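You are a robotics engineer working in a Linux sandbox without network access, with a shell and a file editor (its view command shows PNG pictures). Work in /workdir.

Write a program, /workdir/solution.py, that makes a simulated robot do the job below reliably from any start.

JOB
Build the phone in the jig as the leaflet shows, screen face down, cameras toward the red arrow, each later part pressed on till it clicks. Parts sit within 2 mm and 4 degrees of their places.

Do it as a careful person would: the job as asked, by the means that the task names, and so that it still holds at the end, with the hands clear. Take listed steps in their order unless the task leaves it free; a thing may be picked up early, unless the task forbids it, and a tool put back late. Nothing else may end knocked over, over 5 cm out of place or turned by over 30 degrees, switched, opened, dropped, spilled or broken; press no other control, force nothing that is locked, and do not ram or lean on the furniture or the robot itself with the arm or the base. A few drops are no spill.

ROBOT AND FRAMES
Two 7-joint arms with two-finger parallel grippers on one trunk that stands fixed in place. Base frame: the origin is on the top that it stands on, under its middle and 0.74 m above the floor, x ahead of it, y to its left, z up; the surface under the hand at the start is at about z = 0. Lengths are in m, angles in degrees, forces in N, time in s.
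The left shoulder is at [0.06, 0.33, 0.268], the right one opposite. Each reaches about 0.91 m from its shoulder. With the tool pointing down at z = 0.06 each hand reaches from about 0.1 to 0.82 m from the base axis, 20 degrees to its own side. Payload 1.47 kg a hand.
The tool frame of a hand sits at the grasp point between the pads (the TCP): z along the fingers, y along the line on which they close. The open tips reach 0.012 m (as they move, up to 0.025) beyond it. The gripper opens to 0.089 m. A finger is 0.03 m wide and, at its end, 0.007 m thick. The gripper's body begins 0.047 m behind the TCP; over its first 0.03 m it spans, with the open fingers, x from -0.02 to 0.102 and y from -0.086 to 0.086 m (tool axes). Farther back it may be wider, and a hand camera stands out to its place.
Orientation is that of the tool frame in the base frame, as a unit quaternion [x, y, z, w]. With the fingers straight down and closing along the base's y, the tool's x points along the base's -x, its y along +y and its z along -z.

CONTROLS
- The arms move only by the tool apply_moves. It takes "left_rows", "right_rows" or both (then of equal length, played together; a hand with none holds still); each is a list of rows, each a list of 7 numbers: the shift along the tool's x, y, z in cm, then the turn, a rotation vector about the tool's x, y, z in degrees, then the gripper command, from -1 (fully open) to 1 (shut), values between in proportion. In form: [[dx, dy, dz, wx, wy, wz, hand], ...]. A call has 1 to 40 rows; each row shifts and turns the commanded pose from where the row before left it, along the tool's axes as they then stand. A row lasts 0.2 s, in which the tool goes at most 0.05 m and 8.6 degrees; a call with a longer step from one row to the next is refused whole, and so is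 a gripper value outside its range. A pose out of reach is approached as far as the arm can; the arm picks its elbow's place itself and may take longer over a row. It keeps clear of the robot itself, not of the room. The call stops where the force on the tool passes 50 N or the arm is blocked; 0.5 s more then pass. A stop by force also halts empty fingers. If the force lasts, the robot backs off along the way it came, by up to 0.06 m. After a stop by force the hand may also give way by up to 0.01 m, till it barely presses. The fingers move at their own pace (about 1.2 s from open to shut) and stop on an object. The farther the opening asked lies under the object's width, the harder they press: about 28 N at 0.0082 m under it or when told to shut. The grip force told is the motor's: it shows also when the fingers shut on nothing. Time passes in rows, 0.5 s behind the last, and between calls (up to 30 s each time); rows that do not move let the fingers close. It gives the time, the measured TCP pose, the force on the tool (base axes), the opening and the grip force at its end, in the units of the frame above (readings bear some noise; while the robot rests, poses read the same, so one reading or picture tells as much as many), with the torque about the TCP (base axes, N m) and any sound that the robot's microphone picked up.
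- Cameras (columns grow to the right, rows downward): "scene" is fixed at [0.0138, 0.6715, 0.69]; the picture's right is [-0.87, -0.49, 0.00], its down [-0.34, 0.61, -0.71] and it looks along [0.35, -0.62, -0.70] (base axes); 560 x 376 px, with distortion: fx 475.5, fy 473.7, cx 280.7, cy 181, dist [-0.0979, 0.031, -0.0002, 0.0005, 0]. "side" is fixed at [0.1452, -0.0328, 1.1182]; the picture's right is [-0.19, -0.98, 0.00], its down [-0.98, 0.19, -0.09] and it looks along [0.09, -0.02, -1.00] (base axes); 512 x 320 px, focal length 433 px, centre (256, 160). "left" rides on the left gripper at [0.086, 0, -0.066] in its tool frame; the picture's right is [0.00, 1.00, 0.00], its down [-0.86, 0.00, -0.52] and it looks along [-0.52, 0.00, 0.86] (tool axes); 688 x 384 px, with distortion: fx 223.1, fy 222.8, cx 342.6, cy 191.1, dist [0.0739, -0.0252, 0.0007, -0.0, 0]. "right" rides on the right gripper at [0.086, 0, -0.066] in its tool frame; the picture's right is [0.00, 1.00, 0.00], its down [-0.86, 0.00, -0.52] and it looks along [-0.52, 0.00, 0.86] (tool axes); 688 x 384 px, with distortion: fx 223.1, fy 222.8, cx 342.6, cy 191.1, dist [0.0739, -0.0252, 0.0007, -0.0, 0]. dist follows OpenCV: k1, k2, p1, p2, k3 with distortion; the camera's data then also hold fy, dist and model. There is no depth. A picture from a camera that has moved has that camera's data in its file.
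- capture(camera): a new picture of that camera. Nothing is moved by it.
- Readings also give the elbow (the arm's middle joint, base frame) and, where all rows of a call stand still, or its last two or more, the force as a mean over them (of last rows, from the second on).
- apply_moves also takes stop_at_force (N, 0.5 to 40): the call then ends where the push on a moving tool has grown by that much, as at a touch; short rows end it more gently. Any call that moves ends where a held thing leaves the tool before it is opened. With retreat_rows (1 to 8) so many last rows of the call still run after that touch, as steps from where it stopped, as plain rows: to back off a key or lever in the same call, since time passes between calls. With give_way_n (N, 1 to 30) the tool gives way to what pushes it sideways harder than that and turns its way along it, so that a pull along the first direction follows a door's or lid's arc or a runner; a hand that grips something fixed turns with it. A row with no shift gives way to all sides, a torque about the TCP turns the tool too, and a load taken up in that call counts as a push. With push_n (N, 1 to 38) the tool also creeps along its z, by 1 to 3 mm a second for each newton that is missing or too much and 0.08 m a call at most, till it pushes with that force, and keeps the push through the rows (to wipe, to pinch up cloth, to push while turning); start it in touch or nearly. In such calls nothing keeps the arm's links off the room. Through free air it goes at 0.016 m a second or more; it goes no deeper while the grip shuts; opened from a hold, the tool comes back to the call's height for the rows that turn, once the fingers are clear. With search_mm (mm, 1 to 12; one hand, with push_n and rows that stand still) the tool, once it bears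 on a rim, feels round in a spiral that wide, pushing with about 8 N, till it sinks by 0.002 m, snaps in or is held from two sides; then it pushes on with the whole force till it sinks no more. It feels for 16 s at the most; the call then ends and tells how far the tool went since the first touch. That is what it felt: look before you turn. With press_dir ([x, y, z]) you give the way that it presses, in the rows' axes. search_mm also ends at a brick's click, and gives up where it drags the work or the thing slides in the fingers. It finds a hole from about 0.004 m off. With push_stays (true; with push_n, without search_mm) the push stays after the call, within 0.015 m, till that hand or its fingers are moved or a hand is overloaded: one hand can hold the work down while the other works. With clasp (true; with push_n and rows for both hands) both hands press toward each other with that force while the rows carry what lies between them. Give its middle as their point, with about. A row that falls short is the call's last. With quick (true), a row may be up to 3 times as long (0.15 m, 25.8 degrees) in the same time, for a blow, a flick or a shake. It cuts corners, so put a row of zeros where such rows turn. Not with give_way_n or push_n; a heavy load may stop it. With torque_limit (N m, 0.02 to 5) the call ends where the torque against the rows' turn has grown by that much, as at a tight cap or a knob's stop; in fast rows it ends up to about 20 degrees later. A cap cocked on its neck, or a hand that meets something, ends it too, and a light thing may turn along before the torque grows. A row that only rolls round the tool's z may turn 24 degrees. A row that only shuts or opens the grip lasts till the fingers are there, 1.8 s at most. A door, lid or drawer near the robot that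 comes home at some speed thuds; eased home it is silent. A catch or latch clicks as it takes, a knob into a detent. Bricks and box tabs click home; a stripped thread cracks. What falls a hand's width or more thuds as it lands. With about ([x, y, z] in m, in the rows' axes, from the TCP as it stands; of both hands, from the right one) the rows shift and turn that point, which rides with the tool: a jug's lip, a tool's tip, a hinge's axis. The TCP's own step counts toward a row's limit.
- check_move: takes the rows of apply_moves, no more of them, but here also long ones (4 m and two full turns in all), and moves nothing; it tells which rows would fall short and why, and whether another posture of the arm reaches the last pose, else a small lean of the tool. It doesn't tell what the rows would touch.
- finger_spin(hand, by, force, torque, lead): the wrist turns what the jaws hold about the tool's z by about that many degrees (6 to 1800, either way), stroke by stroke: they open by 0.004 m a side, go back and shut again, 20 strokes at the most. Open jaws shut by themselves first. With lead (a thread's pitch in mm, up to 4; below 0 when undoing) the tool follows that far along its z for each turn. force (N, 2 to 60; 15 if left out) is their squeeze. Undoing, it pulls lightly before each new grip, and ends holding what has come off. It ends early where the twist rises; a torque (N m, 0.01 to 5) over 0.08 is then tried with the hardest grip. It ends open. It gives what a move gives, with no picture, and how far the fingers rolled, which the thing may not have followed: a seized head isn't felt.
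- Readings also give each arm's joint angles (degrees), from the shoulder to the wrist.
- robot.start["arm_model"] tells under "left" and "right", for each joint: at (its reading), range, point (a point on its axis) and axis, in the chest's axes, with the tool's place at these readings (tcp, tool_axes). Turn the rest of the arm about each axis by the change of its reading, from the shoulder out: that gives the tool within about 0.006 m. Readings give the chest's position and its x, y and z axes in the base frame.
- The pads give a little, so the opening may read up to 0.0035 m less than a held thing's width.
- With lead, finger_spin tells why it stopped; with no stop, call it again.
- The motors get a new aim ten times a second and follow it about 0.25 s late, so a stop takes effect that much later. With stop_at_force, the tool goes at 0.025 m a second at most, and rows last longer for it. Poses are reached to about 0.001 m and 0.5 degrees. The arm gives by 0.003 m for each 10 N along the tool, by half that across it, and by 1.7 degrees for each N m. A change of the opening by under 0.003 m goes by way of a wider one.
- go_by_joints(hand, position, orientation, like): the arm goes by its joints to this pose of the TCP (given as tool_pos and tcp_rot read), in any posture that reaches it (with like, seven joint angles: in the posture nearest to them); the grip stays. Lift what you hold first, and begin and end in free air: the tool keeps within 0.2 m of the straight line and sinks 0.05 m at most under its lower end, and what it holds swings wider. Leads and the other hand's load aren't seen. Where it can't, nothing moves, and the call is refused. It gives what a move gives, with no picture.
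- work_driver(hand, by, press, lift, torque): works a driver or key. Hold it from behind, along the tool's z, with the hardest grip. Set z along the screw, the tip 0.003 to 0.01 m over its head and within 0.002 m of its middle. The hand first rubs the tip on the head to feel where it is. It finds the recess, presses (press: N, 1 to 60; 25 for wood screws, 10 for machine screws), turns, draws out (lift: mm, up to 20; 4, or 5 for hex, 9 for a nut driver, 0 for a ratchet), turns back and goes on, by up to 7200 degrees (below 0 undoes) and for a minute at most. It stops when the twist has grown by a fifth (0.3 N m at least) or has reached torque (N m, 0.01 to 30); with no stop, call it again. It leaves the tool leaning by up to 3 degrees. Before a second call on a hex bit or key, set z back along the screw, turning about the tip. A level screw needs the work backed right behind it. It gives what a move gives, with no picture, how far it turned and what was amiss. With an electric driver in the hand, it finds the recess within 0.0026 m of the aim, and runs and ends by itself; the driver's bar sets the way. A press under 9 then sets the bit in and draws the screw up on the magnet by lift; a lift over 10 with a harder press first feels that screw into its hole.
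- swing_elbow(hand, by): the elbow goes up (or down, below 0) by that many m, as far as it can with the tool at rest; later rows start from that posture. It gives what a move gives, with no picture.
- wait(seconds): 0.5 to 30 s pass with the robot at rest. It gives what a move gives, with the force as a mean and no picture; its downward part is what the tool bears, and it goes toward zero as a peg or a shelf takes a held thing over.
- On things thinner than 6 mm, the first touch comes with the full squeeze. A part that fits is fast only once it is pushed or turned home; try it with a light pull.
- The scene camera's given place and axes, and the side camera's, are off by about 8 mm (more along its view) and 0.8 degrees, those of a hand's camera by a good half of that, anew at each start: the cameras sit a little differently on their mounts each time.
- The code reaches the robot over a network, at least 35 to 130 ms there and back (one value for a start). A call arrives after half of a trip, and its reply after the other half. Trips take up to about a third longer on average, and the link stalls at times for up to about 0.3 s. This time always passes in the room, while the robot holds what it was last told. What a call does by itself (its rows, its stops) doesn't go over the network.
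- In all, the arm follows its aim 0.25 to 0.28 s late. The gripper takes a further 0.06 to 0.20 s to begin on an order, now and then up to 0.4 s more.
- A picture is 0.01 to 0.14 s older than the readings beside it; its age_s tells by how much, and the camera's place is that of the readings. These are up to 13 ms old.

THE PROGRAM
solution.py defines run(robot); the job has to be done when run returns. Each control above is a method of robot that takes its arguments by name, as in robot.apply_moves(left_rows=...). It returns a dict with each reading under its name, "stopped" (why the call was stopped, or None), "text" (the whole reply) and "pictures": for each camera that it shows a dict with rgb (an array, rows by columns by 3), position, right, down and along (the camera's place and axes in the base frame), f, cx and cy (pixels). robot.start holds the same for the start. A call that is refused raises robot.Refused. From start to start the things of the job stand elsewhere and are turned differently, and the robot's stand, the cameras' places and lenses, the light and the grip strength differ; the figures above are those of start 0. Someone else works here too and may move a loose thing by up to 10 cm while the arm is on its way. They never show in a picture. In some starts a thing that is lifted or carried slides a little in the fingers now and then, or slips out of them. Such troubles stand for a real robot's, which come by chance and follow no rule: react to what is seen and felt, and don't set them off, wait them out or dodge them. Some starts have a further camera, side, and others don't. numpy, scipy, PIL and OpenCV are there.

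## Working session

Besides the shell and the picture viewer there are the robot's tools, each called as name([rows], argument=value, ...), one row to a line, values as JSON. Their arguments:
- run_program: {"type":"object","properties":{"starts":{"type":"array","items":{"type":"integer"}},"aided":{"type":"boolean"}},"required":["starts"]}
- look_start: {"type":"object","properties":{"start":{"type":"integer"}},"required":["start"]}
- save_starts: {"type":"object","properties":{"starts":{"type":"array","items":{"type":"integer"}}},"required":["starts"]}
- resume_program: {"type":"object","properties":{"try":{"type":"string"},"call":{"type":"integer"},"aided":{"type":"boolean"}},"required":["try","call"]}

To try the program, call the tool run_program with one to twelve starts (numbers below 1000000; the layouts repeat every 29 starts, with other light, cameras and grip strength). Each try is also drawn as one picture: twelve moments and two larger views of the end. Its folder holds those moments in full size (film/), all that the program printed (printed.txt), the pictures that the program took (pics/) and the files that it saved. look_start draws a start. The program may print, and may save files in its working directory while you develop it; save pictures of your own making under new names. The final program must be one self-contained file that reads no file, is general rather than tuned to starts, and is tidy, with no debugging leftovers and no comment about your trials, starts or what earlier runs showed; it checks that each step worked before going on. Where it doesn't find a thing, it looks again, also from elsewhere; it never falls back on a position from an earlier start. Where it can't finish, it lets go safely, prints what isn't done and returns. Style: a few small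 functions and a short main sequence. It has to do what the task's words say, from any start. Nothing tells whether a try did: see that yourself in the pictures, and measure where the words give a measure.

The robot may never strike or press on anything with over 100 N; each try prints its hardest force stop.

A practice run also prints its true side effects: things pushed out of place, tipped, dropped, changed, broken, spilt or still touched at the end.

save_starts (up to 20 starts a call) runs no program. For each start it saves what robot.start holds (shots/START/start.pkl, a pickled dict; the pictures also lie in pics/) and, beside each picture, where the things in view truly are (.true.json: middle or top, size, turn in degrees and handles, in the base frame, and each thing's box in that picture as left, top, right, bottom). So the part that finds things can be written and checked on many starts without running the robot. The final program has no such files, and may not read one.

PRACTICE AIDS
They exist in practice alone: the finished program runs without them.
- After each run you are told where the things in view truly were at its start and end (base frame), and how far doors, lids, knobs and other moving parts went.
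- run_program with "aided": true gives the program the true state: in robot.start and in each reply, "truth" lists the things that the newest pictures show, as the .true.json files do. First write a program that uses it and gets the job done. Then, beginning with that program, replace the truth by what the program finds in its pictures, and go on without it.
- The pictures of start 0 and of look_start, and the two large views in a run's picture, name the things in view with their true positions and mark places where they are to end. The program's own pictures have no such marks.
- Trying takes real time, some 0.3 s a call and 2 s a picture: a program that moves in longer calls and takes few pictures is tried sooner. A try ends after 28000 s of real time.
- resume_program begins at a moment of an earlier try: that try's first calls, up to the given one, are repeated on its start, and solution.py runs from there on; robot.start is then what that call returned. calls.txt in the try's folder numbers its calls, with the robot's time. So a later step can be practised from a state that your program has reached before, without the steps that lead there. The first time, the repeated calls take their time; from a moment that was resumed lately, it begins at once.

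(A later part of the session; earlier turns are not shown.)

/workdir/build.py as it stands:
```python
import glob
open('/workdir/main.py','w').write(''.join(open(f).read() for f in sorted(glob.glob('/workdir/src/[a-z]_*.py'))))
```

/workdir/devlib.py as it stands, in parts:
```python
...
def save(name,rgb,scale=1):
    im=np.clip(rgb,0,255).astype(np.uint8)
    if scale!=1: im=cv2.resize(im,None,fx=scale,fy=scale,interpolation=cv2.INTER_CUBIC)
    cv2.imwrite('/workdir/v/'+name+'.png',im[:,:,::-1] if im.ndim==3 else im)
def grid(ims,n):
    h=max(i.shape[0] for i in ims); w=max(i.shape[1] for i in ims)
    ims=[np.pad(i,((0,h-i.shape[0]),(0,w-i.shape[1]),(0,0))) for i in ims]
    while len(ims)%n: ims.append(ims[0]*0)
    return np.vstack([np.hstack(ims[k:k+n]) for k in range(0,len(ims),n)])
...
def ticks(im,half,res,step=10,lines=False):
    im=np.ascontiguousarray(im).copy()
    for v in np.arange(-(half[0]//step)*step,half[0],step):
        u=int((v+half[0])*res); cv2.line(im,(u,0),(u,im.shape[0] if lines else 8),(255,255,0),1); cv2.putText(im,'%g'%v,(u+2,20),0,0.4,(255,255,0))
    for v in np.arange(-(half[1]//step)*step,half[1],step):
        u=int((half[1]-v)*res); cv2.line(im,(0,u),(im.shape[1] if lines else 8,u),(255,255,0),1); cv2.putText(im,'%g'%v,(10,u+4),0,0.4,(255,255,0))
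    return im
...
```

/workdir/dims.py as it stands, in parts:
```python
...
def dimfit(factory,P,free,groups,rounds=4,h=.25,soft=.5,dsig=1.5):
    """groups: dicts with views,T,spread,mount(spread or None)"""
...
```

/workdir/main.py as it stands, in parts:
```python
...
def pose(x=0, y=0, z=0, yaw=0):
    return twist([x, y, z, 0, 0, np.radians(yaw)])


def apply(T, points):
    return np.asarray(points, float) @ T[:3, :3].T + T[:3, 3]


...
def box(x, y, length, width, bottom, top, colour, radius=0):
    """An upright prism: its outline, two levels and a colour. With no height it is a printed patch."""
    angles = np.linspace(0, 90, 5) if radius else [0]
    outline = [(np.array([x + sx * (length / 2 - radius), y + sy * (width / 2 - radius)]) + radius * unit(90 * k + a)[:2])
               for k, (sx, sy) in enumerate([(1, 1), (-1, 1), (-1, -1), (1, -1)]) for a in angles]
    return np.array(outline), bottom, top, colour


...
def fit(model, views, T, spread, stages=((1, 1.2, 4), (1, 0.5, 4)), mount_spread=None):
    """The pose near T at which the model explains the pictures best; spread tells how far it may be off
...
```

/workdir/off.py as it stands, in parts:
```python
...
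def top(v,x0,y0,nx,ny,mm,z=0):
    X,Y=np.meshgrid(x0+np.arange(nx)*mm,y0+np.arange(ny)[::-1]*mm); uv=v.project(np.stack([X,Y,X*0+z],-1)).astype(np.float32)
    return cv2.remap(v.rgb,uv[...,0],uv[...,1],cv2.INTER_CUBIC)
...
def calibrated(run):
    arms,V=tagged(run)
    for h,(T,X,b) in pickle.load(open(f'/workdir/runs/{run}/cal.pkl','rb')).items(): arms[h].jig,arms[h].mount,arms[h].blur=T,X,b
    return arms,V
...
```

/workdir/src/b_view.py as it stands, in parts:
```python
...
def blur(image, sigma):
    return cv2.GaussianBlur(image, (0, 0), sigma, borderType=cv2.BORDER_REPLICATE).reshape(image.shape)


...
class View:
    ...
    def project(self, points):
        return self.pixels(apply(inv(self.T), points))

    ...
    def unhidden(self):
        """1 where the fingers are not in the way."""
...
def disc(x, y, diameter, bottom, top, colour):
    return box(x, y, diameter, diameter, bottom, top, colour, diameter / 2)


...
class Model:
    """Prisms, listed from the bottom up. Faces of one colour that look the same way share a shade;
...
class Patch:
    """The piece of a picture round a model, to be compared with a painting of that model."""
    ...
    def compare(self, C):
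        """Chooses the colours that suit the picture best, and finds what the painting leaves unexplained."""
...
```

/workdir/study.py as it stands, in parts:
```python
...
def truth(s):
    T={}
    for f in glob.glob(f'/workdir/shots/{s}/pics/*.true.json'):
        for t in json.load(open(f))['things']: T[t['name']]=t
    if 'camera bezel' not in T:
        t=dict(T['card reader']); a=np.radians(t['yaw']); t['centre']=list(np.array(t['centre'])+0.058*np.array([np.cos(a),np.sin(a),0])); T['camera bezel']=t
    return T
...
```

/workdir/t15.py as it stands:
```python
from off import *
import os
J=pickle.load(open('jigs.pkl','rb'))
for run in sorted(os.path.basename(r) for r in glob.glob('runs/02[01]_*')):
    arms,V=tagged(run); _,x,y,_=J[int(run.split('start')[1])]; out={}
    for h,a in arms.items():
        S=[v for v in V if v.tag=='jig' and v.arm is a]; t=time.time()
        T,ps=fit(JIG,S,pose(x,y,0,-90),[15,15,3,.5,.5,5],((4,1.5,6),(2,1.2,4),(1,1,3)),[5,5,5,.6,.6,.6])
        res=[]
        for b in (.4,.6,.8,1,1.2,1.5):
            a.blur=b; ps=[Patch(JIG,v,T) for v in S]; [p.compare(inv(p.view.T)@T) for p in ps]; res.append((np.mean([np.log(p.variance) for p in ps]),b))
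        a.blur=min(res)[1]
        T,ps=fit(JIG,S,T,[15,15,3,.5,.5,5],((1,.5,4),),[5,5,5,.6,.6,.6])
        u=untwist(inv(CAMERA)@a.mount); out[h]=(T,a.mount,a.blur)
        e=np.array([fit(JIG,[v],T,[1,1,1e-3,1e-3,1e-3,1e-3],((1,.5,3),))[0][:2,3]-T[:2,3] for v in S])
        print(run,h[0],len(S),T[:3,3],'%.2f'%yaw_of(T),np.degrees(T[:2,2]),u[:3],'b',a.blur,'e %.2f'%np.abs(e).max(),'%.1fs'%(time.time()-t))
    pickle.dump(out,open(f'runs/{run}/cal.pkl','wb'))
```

View /workdir/v/a.png

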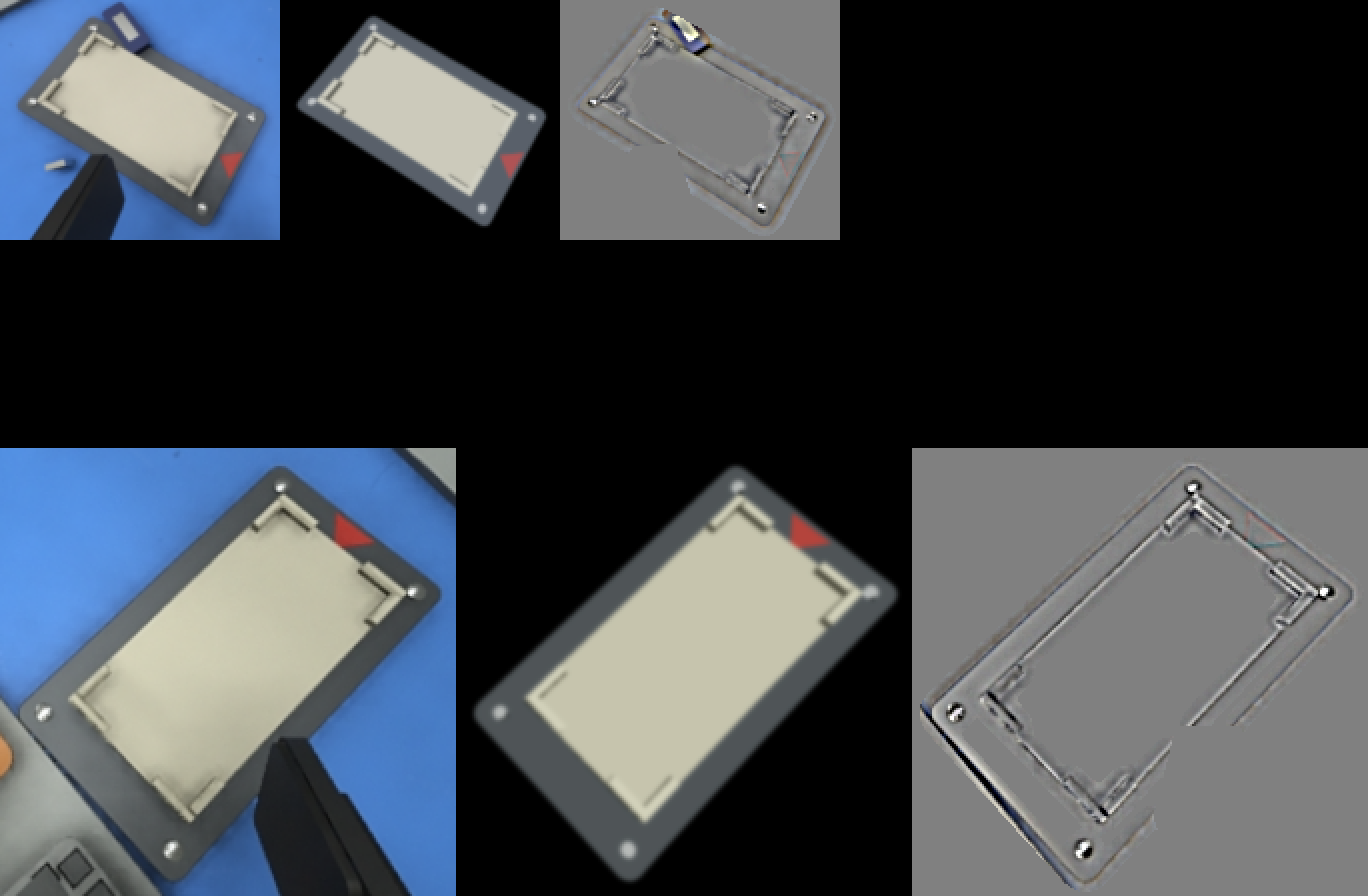

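```bash
cd /workdir; export OMP_NUM_THREADS=1 OPENBLAS_NUM_THREADS=1; cat > src/c_parts.py <<'E'

# ---------------------------------------------------------------- the parts

CORNERS = list(product((1, -1), (1, -1)))
JIG = Model(box(0, 0, 175.4, 95.5, 0, 5.9, 'slate', 6), (np.array([(-70.5, 0), (-85.1, 11), (-85.1, -11)]), 5.9, 5.9, 'red'),
            box(0, 0, 133.1, 67.4, 5.9, 14, 'cream'), *[disc(a * 77.8, b * 37.8, 5.8, 5.9, 7, 'silver') for a, b in CORNERS],
            *[box(a * 64.2, b * 23.3, 3.9, 19.8, 14, 18.3, 'cream stop') for a, b in CORNERS],
            *[box(a * 56.3, b * 31.3, 19.8, 3.9, 14, 18.3, 'cream stop') for a, b in CORNERS])
E
python build.py; sed -i 's/\[15,15,3,.5,.5,5\]/[15,15,.2,.05,.05,5]/g; s/\[5,5,5,.6,.6,.6\]/[5,5,8,.6,.6,.6]/g; s/((4,1.5,6),(2,1.2,4),(1,1,3))/((6,1.5,6),(3,1.2,4),(2,1,3))/' t15.py; python t15.py | awk '{print $1,$2,$4,$5,$6,$7,$(NF-3),$(NF-1),$NF}' | paste - - - -; cat >> off.py <<'E'
def tpose(t):
    T=pose(*(np.array(t['centre'][:2])*1000),t['foot_top_z'][0]*1000,t['yaw']); return T
def rect(v,T,half,res,z):
    xs=(np.arange(int(2*half[0]*res))+.5)/res-half[0]; ys=half[1]-(np.arange(int(2*half[1]*res))+.5)/res
    X,Y=np.meshgrid(xs,ys); uv=v.project(apply(T,np.stack([X,Y,X*0+z],-1))).astype(np.float32)
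    return devlib.ticks(cv2.remap(v.rgb,uv[...,0],uv[...,1],cv2.INTER_CUBIC),half,res)
E
cat > t18.py <<'E'
from off import *
arms,V=calibrated('020_start0'); ims=[]
for n,z in (('phone chassis',3),('touch screen',2.6),('back shell',11)):
    S=[v for v in V if v.tag==n]; ims+=[rect(v,tpose(v.truth[n]),(68,34),5.6,z) for v in S]
a=devlib.grid(ims,2); ims=[]
arms,V=calibrated('021_start16')
for n,z in (('mainboard',4),('pouch battery',6),('board cover',7),('speaker cover',6)):
    S=[v for v in V if v.tag==n]; ims+=[rect(v,tpose(v.truth[n]),(30,30),6.34,z) for v in S][:1]
b=devlib.grid(ims,4); devlib.save('a',np.vstack([a[:,:1520],b[:,:1520]]))
print(V[-1].truth['back shell'])
E
python t18.py
```

```text
020_start0 l [262.97 -19.96 0.1 ] 0.4 0.25 5.6s	020_start0 r [263.34 -19.95 0.05] -89.91 0.6 0.14 6.5s	020_start19 l [213.07 79.73 -0.59] -90.01 1 0.16 5.9s	020_start19 r [212.76 79.76 -0.68] -90.05 0.6 0.25 5.6s
020_start24 l [312.8 130.05 0.45] -90.15 1 0.33 5.8s	020_start24 r [313. 130.03 -0.04] -89.90 1 0.31 9.0s	020_start6 l [313.19 30.07 -0.59] -90.08 0.8 0.28 6.5s	020_start6 r [313.15 30.15 0.09] -89.98 1 0.25 8.5s
021_start1 l [312.94 30.21 -0.57] -89.89 0.8 0.10 4.3s	021_start1 r [313.02 30.16 -0.07] -90.01 0.6 0.21 6.4s	021_start14 l [313.15 130.03 0.12] -90.08 0.8 0.32 6.4s	021_start14 r [313.24 130.07 0.89] -89.91 0.8 0.46 5.5s
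021_start16 l [313.01 30.1 0.8 ] 0.8 0.42 6.3s	021_start16 r [313.01 30.26 0.21] -90.06 1 0.37 6.6s	021_start18 l [312.9 29.61 1.07] -90.37 1 0.39 5.7s	021_start18 r [312.96 29.85 0.43] -89.93 0.8 0.25 6.2s
021_start2 l [312.9 229.89 -0.2 ] 0.6 0.39 7.4s	021_start2 r [312.84 230. 0.22] -89.97 1.2 0.21 3.4s	021_start20 l [263.13 80.03 0.65] -90.11 0.6 0.25 4.8s	021_start20 r [263.09 80.04 0.61] -89.92 1 0.42 5.7s
021_start26 l [313.02 30.17 -0.2 ] 0.8 0.17 6.9s	021_start26 r [313.2 30.31 0.39] -89.70 0.8 0.25 6.1s	021_start28 l [313.16 30.18 -0.03] -89.64 1 0.38 4.7s	021_start28 r [312.99 30.26 0.55] -89.74 1.2 0.31 5.2s
021_start3 l [313.06 30.04 -0.14] -89.97 0.8 0.36 3.6s	021_start3 r [312.96 30.09 0.19] -89.90 0.8 0.09 5.3s	021_start7 l [312.93 30.08 0.44] -90.10 1 0.31 5.0s	021_start7 r [313.02 30.19 0.31] -89.84 1 0.26 6.2s
{'name': 'back shell', 'centre': [0.501, -0.353, 0.009], 'size': [0.124, 0.058, 0.011], 'yaw': 51.0, 'tilt': 6, 'foot_top_z': [0.0, 0.017]}
```

View /workdir/v/a.png

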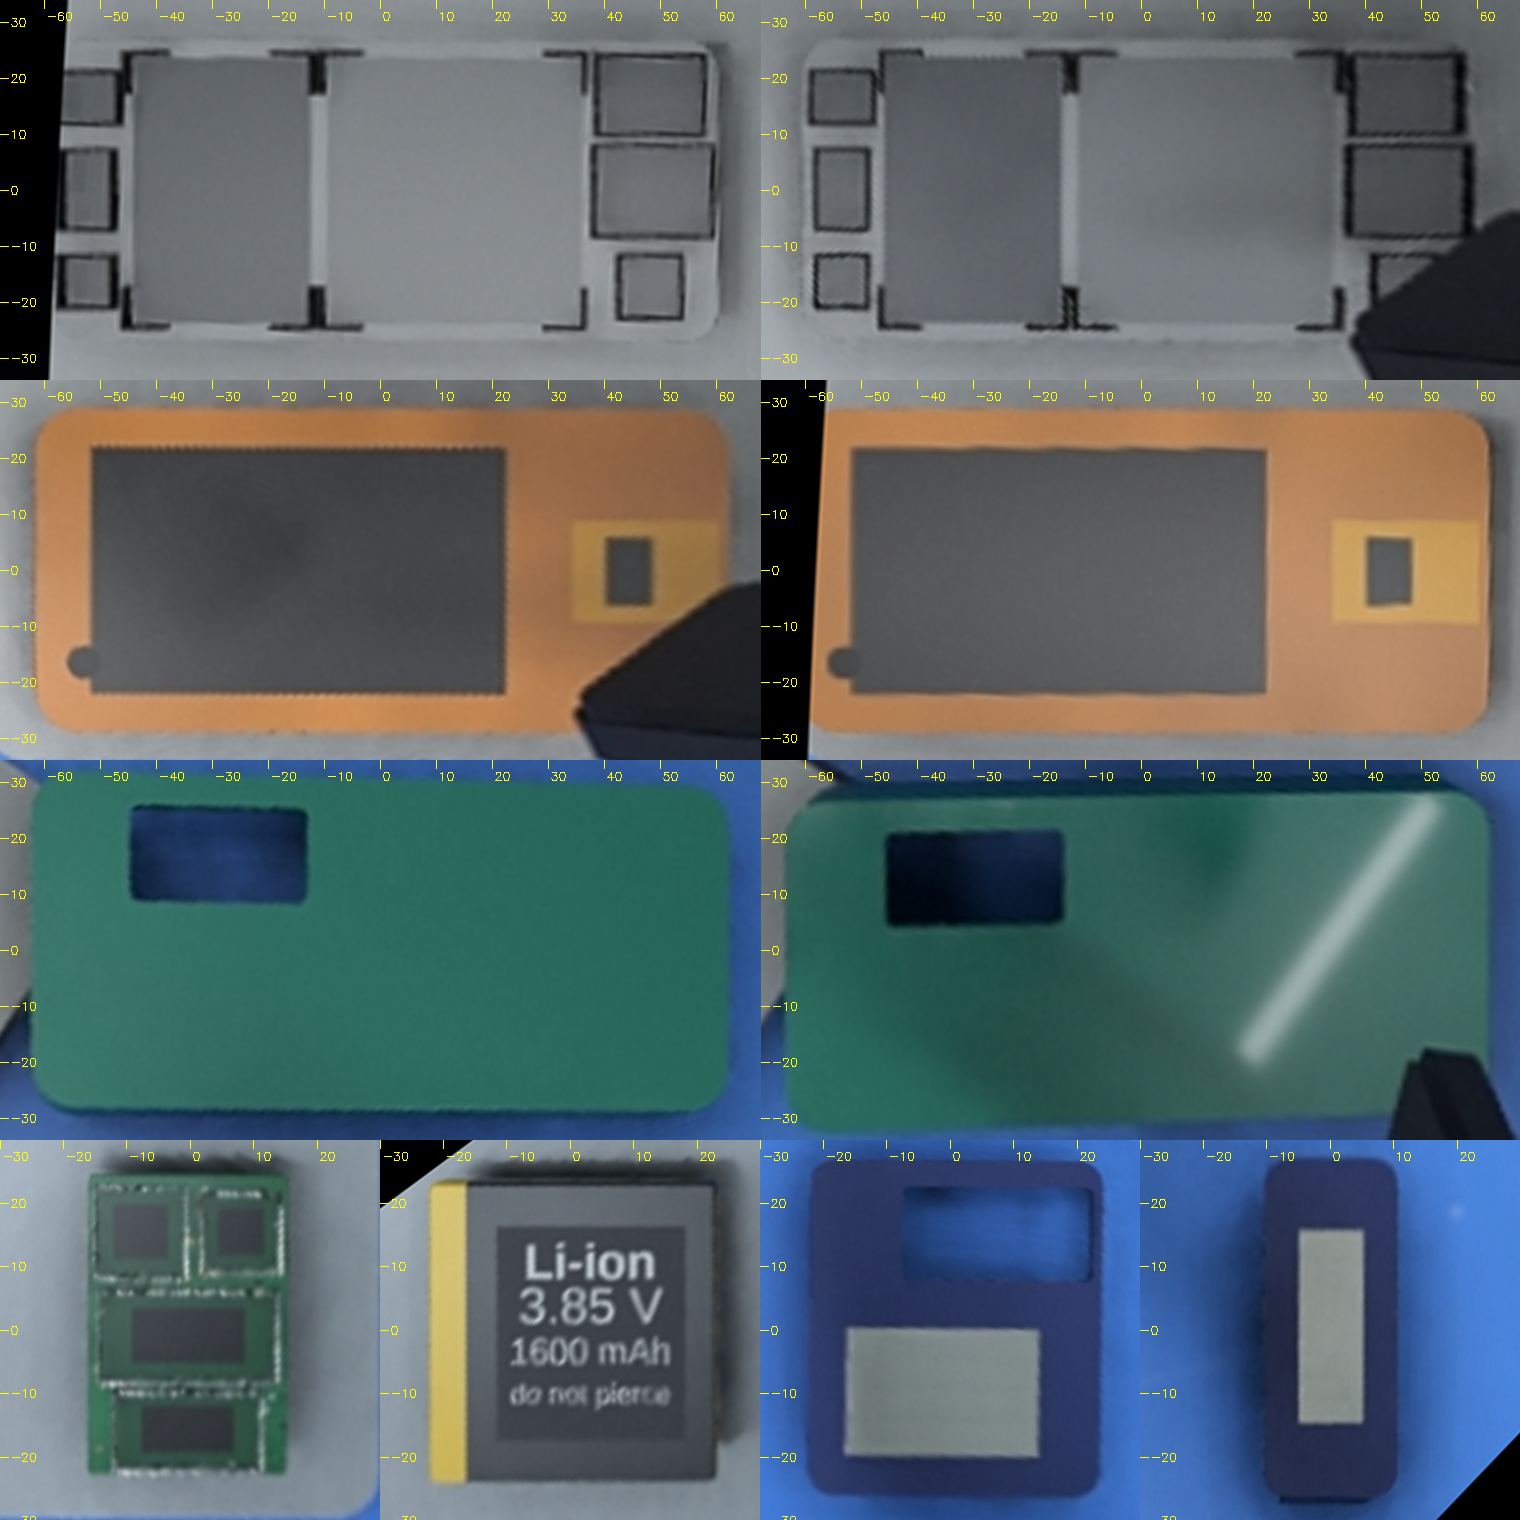

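```bash
cd /workdir; export OMP_NUM_THREADS=1 OPENBLAS_NUM_THREADS=1; cat > t19.py <<'E'
from dims import *
import os
def pocket(x,y,l,w,z0,z1,c,t=1):
    return [box(x+a*(l+t)/2,y,t,w+2*t,z0,z1,c) for a in (1,-1)]+[box(x,y+a*(w+t)/2,l,t,z0,z1,c) for a in (1,-1)]
def brackets(x,l,w,z0,z1,c,t=1,n=7):
    return [p for a,b in CORNERS for p in (box(x+a*(l+t)/2,b*(w/2+t-n/2),t,n,z0,z1,c),box(x+a*(l/2+t-n/2),b*(w+t)/2,n,t,z0,z1,c))]
def chassis(L,W,h,h2,hx,hy,ex,sx,sy,lx,ly,px,mx,my,bx,ax,c,t):
    K=[(hx,hy,10,8),(ex,0,8,13),(sx,sy,8,8),(lx,ly,18,13),(px,0,20,15),(mx,my,9.6,9.6)]
    return Model(box(0,0,L,W,0,h,'grey',6),*[box(x,y,l,w,h,h,'pit') for x,y,l,w in K+[(bx,0,32,48)]],box(ax,0,46,48,h,h,'bay'),
      *[p for x,y,l,w in K for p in pocket(x,y,l+c,w+c,h,h2,'black',t)],*brackets(bx,32+c,48+c,h,h2,'black',t),*brackets(ax,46+c,48+c,h,h2,'black',t))
def screen(L,W,h,r,px,pl,pw,fx,fl): return Model(box(0,0,L,W,0,h,'orange',r),box(px,0,pl,pw,h,h,'dark'),disc(-52.8,-16.5,6,h,h,'dark'),box(fx,0,fl,18,h,h,'yellow'),box(43.8,0,8,12,h,h,'dark'))
def main(L,W,h,h2,wx,wy,zx,zy,sx,sy,cx,cy,c):
    K=[(wx,wy,13,13,.62),(zx,zy,11,11,.62),(sx,sy,27.4,13.2,.64),(cx,cy,22,11,.64)]
    return Model(box(0,0,L,W,0,h,'green'),*[box(x,y,l,w,h,h,'dark green') for x,y,l,w,k in K],*[box(x,y,l*k,w*k,h,h,'dark') for x,y,l,w,k in K],*[p for x,y,l,w,k in K for p in pocket(x,y,l+c,w+c,h,h2,'silver',.8)])
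def battery(L,W,h,s,px,pl,pw): return Model(box(0,0,L,W,0,h,'dark'),box(-L/2+s/2,0,s,W,h,h,'yellow'))
def bcover(L,W,h,t,r,wx,wy,wl,ww,px,py,pl,pw,ly,ll): return Model(*[box(0,a*ly,ll,1.2,0,h-t,'leg') for a in (1,-1)],box(0,0,L,W,h-t,h,'navy',r),box(wx,wy,wl,ww,h,h,'hole',1),box(px,py,pl,pw,h,h,'silver'))
def scover(L,W,h,t,r,px,py,pl,pw,ly,ll): return Model(*[box(0,a*ly,ll,1.2,0,h-t,'leg') for a in (1,-1)],box(0,0,L,W,h-t,h,'navy',r),box(px,py,pl,pw,h,h,'silver'))
def shell(L,W,h,r,wx,wy,wl,ww): return Model(box(0,0,L,W,0,h,'jade',r),box(wx,wy,wl,ww,h,h,'hole',1.5))
def bezel(L,W,h,r,x,d,d2,h2,b): return Model(box(0,0,L,W,b,h,'black',r),*[disc(a*x,0,d,h,h2,'silver') for a in (1,-1)],*[disc(a*x,0,d2,h2,h2,'lens') for a in (1,-1)])
def card(L,W,h,x,l,w): return Model(box(0,0,L,W,0,h,'black'),*[box(a*x,0,l,w,h,h,'gold') for a in (1,-1)])
def plain(L,W,h,l,w,x): return Model(box(0,0,L,W,0,h,'a'),box(x,0,l,w,h,h,'b'))
def cam(L,h,d,h2): return Model(box(0,0,L,L,0,h,'a'),disc(0,0,d,h,h2,'b'))
def motor(d,h): return Model(disc(0,0,d,0,h,'a'))
def port(L,W,h,ux,ul,uw,uh,cx,cl,cw,ch): return Model(box(0,0,L,W,0,h,'a'),box(ux,0,ul,uw,h,uh,'b'),box(cx,0,cl,cw,h,ch,'c'))
def shield(L,W,h,px,py,d): return Model(box(0,0,L,W,0,h,'a',1),*[disc(i*px,j*py,d,h,h,'b') for i in (-1.5,-.5,.5,1.5) for j in (-.5,.5)])
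jobs={'phone chassis':(chassis,dict(L=121,W=55,h=1.3,h2=2.9,hx=-52.7,hy=16.5,ex=-52.8,sx=-52.8,sy=-16.5,lx=47.6,ly=17.2,px=48.2,mx=47.8,my=-16.8,bx=-28.7,ax=12.4,c=.6,t=1)),
'touch screen':(screen,dict(L=124,W=58,h=2.6,r=7,px=-14.7,pl=74,pw=44,fx=47,fl=26)),
'mainboard':(main,dict(L=32,W=48,h=2.4,h2=4,wx=-7.3,wy=15.4,zx=8.6,zy=15.4,sx=0,sy=-1.1,cx=0,cy=-15.9,c=.6)),
'pouch battery':(battery,dict(L=46,W=48,h=6,s=5.5,px=3,pl=30,pw=33)),
'board cover':(bcover,dict(L=45.5,W=53,h=7,t=1.2,r=4,wx=6.3,wy=15.2,wl=29.5,ww=14.5,px=-2,py=-9.8,pl=30,pw=20,ly=25.8,ll=36)),
'speaker cover':(scover,dict(L=20.5,W=53,h=6,t=1.2,r=4,px=0,py=0,pl=10,pw=30,ly=25.8,ll=14)),
'back shell':(shell,dict(L=124,W=58,h=11,r=7,wx=-29,wy=15,wl=31,ww=16)),
'camera bezel':(bezel,dict(L=35,W=20,h=3.4,r=3,x=8,d=11,d2=9,h2=4,b=0)),'card reader':(card,dict(L=22,W=11,h=3,x=5,l=9,w=8.5)),
'earpiece':(plain,dict(L=8,W=13,h=4.2,l=4,w=9.7,x=0)),'loudspeaker':(plain,dict(L=18,W=13,h=4.7,l=13,w=8.6,x=0)),'selfie camera':(plain,dict(L=8,W=8,h=4.6,l=4,w=4,x=0)),
'headphone socket':(plain,dict(L=10,W=8,h=4.8,l=3,w=6,x=3.1)),'zoom camera':(cam,dict(L=11,h=4.2,d=7,h2=5)),'wide camera':(cam,dict(L=13,h=4.2,d=9.8,h2=5)),'vibration motor':(motor,dict(d=9.4,h=3.7)),
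'port board':(port,dict(L=20,W=15,h=1.6,ux=5.5,ul=8,uw=8.5,uh=4.4,cx=-5.5,cl=3.8,cw=9.8,ch=3)),'chip shield':(shield,dict(L=27.5,W=13.3,h=3.2,px=6.2,py=6.2,d=1.2))}
if __name__=='__main__':
  runs=[calibrated(r) for r in ('020_start0','020_start24','021_start16','021_start28','021_start20','021_start18')]; ims=[]
  for n in list(jobs)[int(sys.argv[1])::2]:
    f,P=jobs[n]; groups=[]
    for arms,V in runs:
        S=[v for v in V if v.tag==n]
        if not S or S[-1].truth[n]['tilt']: continue
        T=tpose(S[-1].truth[n]); T[2,3]+=S[0].arm.jig[2,3]*0
        T,_=fit(f(**P),S,T,[2,2,1,.01,.01,2],((1,1.2,4),)); groups.append(dict(views=S,T=T,spread=[1,1,1,.01,.01,2],foot=S[-1].truth[n]['foot_top_z'][0]*1000))
    groups=groups[:4]; print(n,len(groups),end=' '); P=dimfit(f,P,[k for k in P if not(n=='pouch battery' and k[0]=='p')],groups,rounds=4,h=.2,dsig=1); print('     dz',np.array([G['T'][2,3]-G['foot'] for G in groups]),np.array([G['views'][0].arm.jig[2,3] for G in groups]),flush=True)
E
(python t19.py 0 > o0.txt 2>&1 & python t19.py 1 > o1.txt 2>&1; wait); cat o0.txt o1.txt
```

```text
phone chassis 4 logvar 5.537 L=120.78, W=54.75, h=1.24, h2=2.77, hx=-52.92, hy=16.55, ex=-52.98, sx=-52.91, sy=-16.50, lx=48.24, ly=17.27, px=48.77, mx=48.18, my=-16.98, bx=-29.20, ax=12.74, c=0.74, t=0.65
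     dz [-0.08  0.14  0.2   0.93] [ 0.05 -0.04  0.21  0.55]
mainboard 4 logvar 5.814 L=31.67, W=47.75, h=2.75, h2=4.05, wx=-7.54, wy=14.93, zx=8.35, zy=14.85, sx=0.06, sy=-1.67, cx=0.09, cy=-16.53, c=0.59
     dz [-0.5  -0.93  0.38  0.47] [ 0.05 -0.04  0.21  0.55]
board cover 4 logvar 5.172 L=45.93, W=52.97, h=7.20, t=1.26, r=3.93, wx=6.12, wy=15.05, wl=29.09, ww=14.38, px=-1.97, py=-9.99, pl=30.08, pw=19.99, ly=25.73, ll=35.89
     dz [-0.44 -0.06 -0.15  0.76] [ 0.05 -0.04  0.21  0.55]
back shell 1 logvar 4.544 L=123.15, W=57.55, h=10.67, r=7.21, wx=-29.27, wy=14.86, wl=30.44, ww=16.07
     dz [0.26] [0.45]
card reader 4 logvar 6.410 L=21.57, W=10.72, h=3.28, x=5.04, l=8.69, w=8.27
     dz [-0.11 -0.02  0.3  -0.37] [ 0.1   0.45  0.8  -0.03]
loudspeaker 4 logvar 6.110 L=17.52, W=12.38, h=4.47, l=13.02, w=8.54, x=0.05
     dz [0.13 0.18 0.8  0.03] [ 0.1   0.45  0.8  -0.03]
headphone socket 4 logvar 5.875 L=9.89, W=7.98, h=4.87, l=2.81, w=5.68, x=3.12
     dz [-0.01  0.39  0.63  0.1 ] [ 0.1   0.45  0.8  -0.03]
wide camera 4 logvar 6.876 L=12.70, h=4.14, d=9.67, h2=4.85
     dz [0.12 0.34 0.38 0.4 ] [0.1  0.8  0.55 0.65]
port board 4 logvar 5.858 L=19.71, W=15.09, h=1.69, ux=5.52, ul=7.82, uw=8.23, uh=4.34, cx=-5.44, cl=3.72, cw=9.70, ch=3.44
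     dz [-0.62 -0.25  0.21 -0.6 ] [ 0.1   0.45  0.8  -0.03]
touch screen 4 logvar 5.280 L=124.01, W=57.96, h=2.72, r=7.23, px=-14.93, pl=74.02, pw=43.86, fx=47.13, fl=25.97
     dz [-0.12 -0.56 -0.41  0.1 ] [ 0.05 -0.04  0.21  0.55]
pouch battery 4 logvar 5.744 L=45.38, W=47.58, h=5.36, s=5.79
     dz [ 0.09 -0.69 -0.11  0.42] [ 0.05 -0.04  0.21  0.55]
speaker cover 4 logvar 5.368 L=20.98, W=52.84, h=5.74, t=1.28, r=3.87, px=0.03, py=0.04, pl=9.98, pw=29.92, ly=25.91, ll=14.03
     dz [1.31 1.15 0.41 1.43] [ 0.45  0.8  -0.03  0.65]
camera bezel 4 logvar 6.246 L=34.71, W=19.67, h=3.45, r=3.64, x=8.02, d=11.04, d2=9.29, h2=4.16, b=-0.19
     dz [-0.37 -0.59 -0.06 -0.66] [ 0.1   0.45  0.8  -0.03]
earpiece 4 logvar 6.581 L=7.47, W=12.49, h=4.08, l=3.81, w=9.56, x=-0.09
     dz [ 0.45  1.05 -0.66  0.64] [ 0.45  0.8  -0.03  0.65]
selfie camera 4 logvar 5.244 L=7.82, W=7.88, h=4.24, l=3.77, w=3.90, x=0.01
     dz [0.53 1.05 0.6  0.96] [ 0.1   0.45  0.8  -0.03]
zoom camera 4 logvar 5.510 L=10.77, h=3.99, d=6.95, h2=4.90
     dz [0.05 0.88 0.2  0.  ] [ 0.45  0.8  -0.03  0.65]
vibration motor 4 logvar 6.264 d=9.36, h=3.92
     dz [-0.44  0.42  0.87  0.87] [ 0.05  0.45  0.8  -0.03]
chip shield 4 logvar 5.521 L=27.14, W=13.02, h=3.37, px=6.04, py=6.08, d=1.12
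     dz [-0.53 -0.4   0.41  0.04] [ 0.1   0.45  0.8  -0.03]
```

```bash
cd /workdir; export OMP_NUM_THREADS=1 OPENBLAS_NUM_THREADS=1; cat >> src/c_parts.py <<'E'


def rim(x, y, length, width, bottom, top, colour):
    """The four walls round a pocket."""
    return ([box(x + a * (length / 2 + 0.7), y, 0.7, width + 2.1, bottom, top, colour) for a in (1, -1)]
            + [box(x, y + a * (width / 2 + 0.7), length + 0.7, 0.7, bottom, top, colour) for a in (1, -1)])


def brackets(x, length):
    """The four corners round a bay of the chassis."""
    return [wall for a, b in CORNERS for wall in (box(x + a * (length / 2 + 0.7), b * 21.5, 0.7, 7, 1.2, 2.8, 'black'),
                                                  box(x + a * (length / 2 - 2.5), b * 24.7, 7, 0.7, 1.2, 2.8, 'black'))]


def plated(length, width, height, colour, *patches, radius=0):
    """A block with patches (x, y, length, width, colour) printed on top."""
    return [box(0, 0, length, width, 0, height, colour, radius), *[box(*patch[:4], height, height, patch[4]) for patch in patches]]


def cover(length, height, leg, *patches):
    return [*[box(0, side * 25.8, leg, 1.2, 0, height - 1.3, 'navy leg') for side in (1, -1)],
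            box(0, 0, length, 52.9, height - 1.3, height, 'navy', 4), *[box(*patch[:4], height, height, patch[4]) for patch in patches]]


CHASSIS_POCKETS = [(-52.9, 16.5, 10, 8), (-53, 0, 8, 13), (-52.9, -16.5, 8, 8),
                   (48.2, 17.3, 18, 13), (48.8, 0, 20, 15), (48.2, -17, 9.6, 9.6)]
BOARD_POCKETS = [(-7.5, 14.9, 13, 13), (8.4, 14.9, 11, 11), (0, -1.7, 27.4, 13.2), (0, -16.5, 22, 11)]
MODELS = {
    'touch screen': Model(*plated(124, 58, 2.6, 'orange', (-14.9, 0, 74, 43.9, 'dark'), (47.1, 0, 26, 18, 'yellow'),
                                  (43.8, 0, 8, 12, 'dark'), radius=7.2), disc(-52.8, -16.5, 6, 2.6, 2.6, 'dark')),
    'phone chassis': Model(*plated(120.8, 54.8, 1.2, 'grey', *[(*pocket, 'steel') for pocket in CHASSIS_POCKETS],
                                   (-29.2, 0, 32, 48, 'steel'), (12.7, 0, 46, 48, 'steel bay'), radius=6),
                           *[wall for pocket in CHASSIS_POCKETS for wall in rim(*pocket, 1.2, 2.8, 'black')],
                           *brackets(-29.2, 32), *brackets(12.7, 46)),
    'selfie camera': Model(*plated(7.8, 7.8, 4.6, 'orange', (0, 0, 3.8, 3.8, 'dark'))),
    'earpiece': Model(*plated(7.5, 12.5, 4.1, 'silver', (0, 0, 3.8, 9.6, 'dark'))),
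    'headphone socket': Model(*plated(9.9, 7.9, 4.9, 'white', (3.1, 0, 2.8, 5.7, 'orange'))),
    'port board': Model(*plated(19.7, 15, 1.5, 'green'), box(5.5, 0, 7.8, 8.2, 1.5, 4.1, 'silver'), box(-5.4, 0, 3.7, 9.7, 1.5, 3.1, 'black')),
    'vibration motor': Model(disc(0, 0, 9.4, 0, 4, 'gold')),
    'loudspeaker': Model(*plated(17.6, 12.5, 4.5, 'black', (0, 0, 13, 8.5, 'silver'))),
    'mainboard': Model(*plated(31.7, 47.8, 2.5, 'green', *[(*pocket, 'moss') for pocket in BOARD_POCKETS],
                               *[(x, y, 0.63 * length, 0.63 * width, 'dark') for x, y, length, width in BOARD_POCKETS]),
                       *[wall for pocket in BOARD_POCKETS for wall in rim(*pocket, 2.5, 3.9, 'silver')]),
    'zoom camera': Model(*plated(10.8, 10.8, 4, 'blue'), disc(0, 0, 7, 4, 4.9, 'lens')),
    'wide camera': Model(*plated(12.7, 12.7, 4.1, 'silver'), disc(0, 0, 9.7, 4.1, 4.9, 'lens')),
    'card reader': Model(*plated(21.6, 10.7, 3.1, 'black', (5, 0, 8.7, 8.3, 'gold'), (-5, 0, 8.7, 8.3, 'gold'))),
    'chip shield': Model(*plated(27.1, 13, 3.1, 'silver', *[(x, y, 1, 1, 'dark') for x in (-9, -3, 3, 9) for y in (-3, 3)], radius=1)),
    'pouch battery': Model(*plated(45.5, 47.7, 5.3, 'dark', (-19.9, 0, 5.7, 47.7, 'yellow'))),
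    'speaker cover': Model(*cover(21, 6.3, 14, (0, 0, 10, 30, 'silver'))),
    'board cover': Model(*cover(45.9, 7, 36, (6.1, 15, 29.1, 14.4, 'window'), (-2, -10, 30, 20, 'silver'))),
    'back shell': Model(*plated(123.5, 57.6, 10.7, 'jade', (-29.2, 14.9, 30.5, 16, 'window'), radius=7.2)),
    'camera bezel': Model(*plated(34.7, 19.7, 3, 'black', radius=3.6), *[disc(x, 0, 11, 3, 3.7, 'silver') for x in (-8, 8)],
                          *[disc(x, 0, 9.3, 3.7, 3.7, 'lens') for x in (-8, 8)]),
}
E
python build.py; cat > t20.py <<'E'
from off import *
import os,collections
C=collections.defaultdict(list); GT={}
def level(v,wb):
    m=(v.rgb/wb).max(2).astype(np.float32); u=v.unhidden(); return blur(m*u,35)/blur(u,35)
for run in sorted(os.path.basename(r) for r in glob.glob('runs/02[01]_*')):
    arms,V=calibrated(run)
    for a in arms.values():
        ps=[Patch(JIG,v,a.jig) for v in V if v.tag=='jig' and v.arm is a]; [p.compare(inv(p.view.T)@a.jig) for p in ps]
        c=np.median([p.colours[JIG.shades.index(('cream',2,True))-1] for p in ps],0); c=c/[1,.98,.87]; a.wb=c/c.mean()
        for p in ps:
            u,w=p.view.project(a.jig[:3,3]).astype(int); l=level(p.view,a.wb)[w,u]
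            for k in ('slate','red','cream'): C['jig',k].append(p.colours[JIG.shades.index((k,2,True))-1]/a.wb/l)
    for n,M in MODELS.items():
        S=[v for v in V if v.tag==n]
        if not S or S[-1].truth[n]['tilt'] or S[0].truth[n]['centre']!=S[-1].truth[n]['centre']: continue
        T,ps=fit(M,S,tpose(S[-1].truth[n]),[2,2,1,.01,.01,2],((1,1.2,4),(1,.5,2)))
        for p in ps:
            u,w=p.view.project(T[:3,3]).astype(int); l=level(p.view,p.view.arm.wb)[w,u]
            for i,s in enumerate(M.shades[1:]):
                if s[1:]==(2,True): C[n,s[0]].append(p.colours[i]/p.view.arm.wb/l)
for k in sorted(C,key=lambda k:k[1]):
    c=np.array(C[k])*100; q=np.log(np.maximum(c,0)+10); print('%-8s %-17s'%k[::-1],len(c),np.median(c,0).round().astype(int),'lum %.2f'%q.mean(1).std(),'chr %.2f'%np.sqrt((q-q.mean(1,keepdims=True)).var(0).sum()),end=' | ' if list(sorted(C,key=lambda k:k[1])).index(k)%2==0 else '\n')
E
python t20.py
```

```text
black    phone chassis     10 [33 35 33] lum 0.16 chr 0.06 | black    port board        10 [42 41 39] lum 0.07 chr 0.04
black    loudspeaker       36 [26 29 33] lum 0.10 chr 0.08 | black    card reader       15 [26 25 21] lum 0.21 chr 0.13
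black    camera bezel      8 [33 35 34] lum 0.24 chr 0.05 | blue     zoom camera       39 [27 51 89] lum 0.23 chr 0.04
cream    jig               137 [106 104  92] lum 0.04 chr 0.01 | dark     touch screen      10 [69 67 64] lum 0.13 chr 0.03
dark     selfie camera     36 [36 32 28] lum 0.14 chr 0.14 | dark     mainboard         10 [49 49 46] lum 0.16 chr 0.02
dark     chip shield       10 [37 39 39] lum 0.28 chr 0.08 | dark     pouch battery     10 [60 59 56] lum 0.13 chr 0.03
dark     earpiece          30 [32 35 36] lum 0.13 chr 0.06 | gold     vibration motor   39 [110  95  45] lum 0.26 chr 0.10
gold     card reader       15 [125 107  52] lum 0.18 chr 0.08 | green    port board        10 [44 69 51] lum 0.08 chr 0.06
green    mainboard         10 [56 89 66] lum 0.09 chr 0.07 | grey     phone chassis     10 [119 121 116] lum 0.03 chr 0.01
jade     back shell        10 [ 52 102  89] lum 0.06 chr 0.06 | lens     wide camera       33 [26 28 29] lum 0.22 chr 0.07
lens     camera bezel      8 [39 40 37] lum 0.20 chr 0.05 | lens     zoom camera       39 [23 26 34] lum 0.18 chr 0.06
moss     mainboard         10 [50 70 54] lum 0.11 chr 0.07 | navy     board cover       18 [40 47 72] lum 0.06 chr 0.07
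navy     speaker cover     18 [36 43 66] lum 0.07 chr 0.05 | navy leg board cover       18 [53 70 99] lum 0.15 chr 0.18
navy leg speaker cover     18 [47 65 92] lum 0.10 chr 0.07 | orange   touch screen      10 [159 111  73] lum 0.11 chr 0.07
orange   selfie camera     36 [111  76  44] lum 0.13 chr 0.12 | orange   headphone socket  15 [113  77  44] lum 0.08 chr 0.08
red      jig               137 [89 38 36] lum 0.14 chr 0.31 | silver   port board        10 [139 143 133] lum 0.09 chr 0.02
silver   loudspeaker       36 [105 108 103] lum 0.20 chr 0.03 | silver   mainboard         10 [100 108  96] lum 0.08 chr 0.02
silver   wide camera       33 [105 108 108] lum 0.22 chr 0.03 | silver   chip shield       10 [126 127 121] lum 0.02 chr 0.01
silver   board cover       18 [124 127 122] lum 0.15 chr 0.03 | silver   camera bezel      8 [182 182 172] lum 0.15 chr 0.02
silver   earpiece          30 [99 99 98] lum 0.23 chr 0.07 | silver   speaker cover     18 [109 112 110] lum 0.17 chr 0.02
slate    jig               137 [42 45 48] lum 0.08 chr 0.02 | steel    phone chassis     10 [78 80 79] lum 0.05 chr 0.02
steel bay phone chassis     10 [100 101  98] lum 0.01 chr 0.01 | white    headphone socket  15 [137 135 123] lum 0.05 chr 0.01
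window   board cover       18 [29 47 74] lum 0.09 chr 0.19 | window   back shell        10 [23 44 64] lum 0.33 chr 0.28
yellow   touch screen      10 [182 138  72] lum 0.10 chr 0.12 | yellow   pouch battery     10 [195 165  69] lum 0.07 chr 0.10
```

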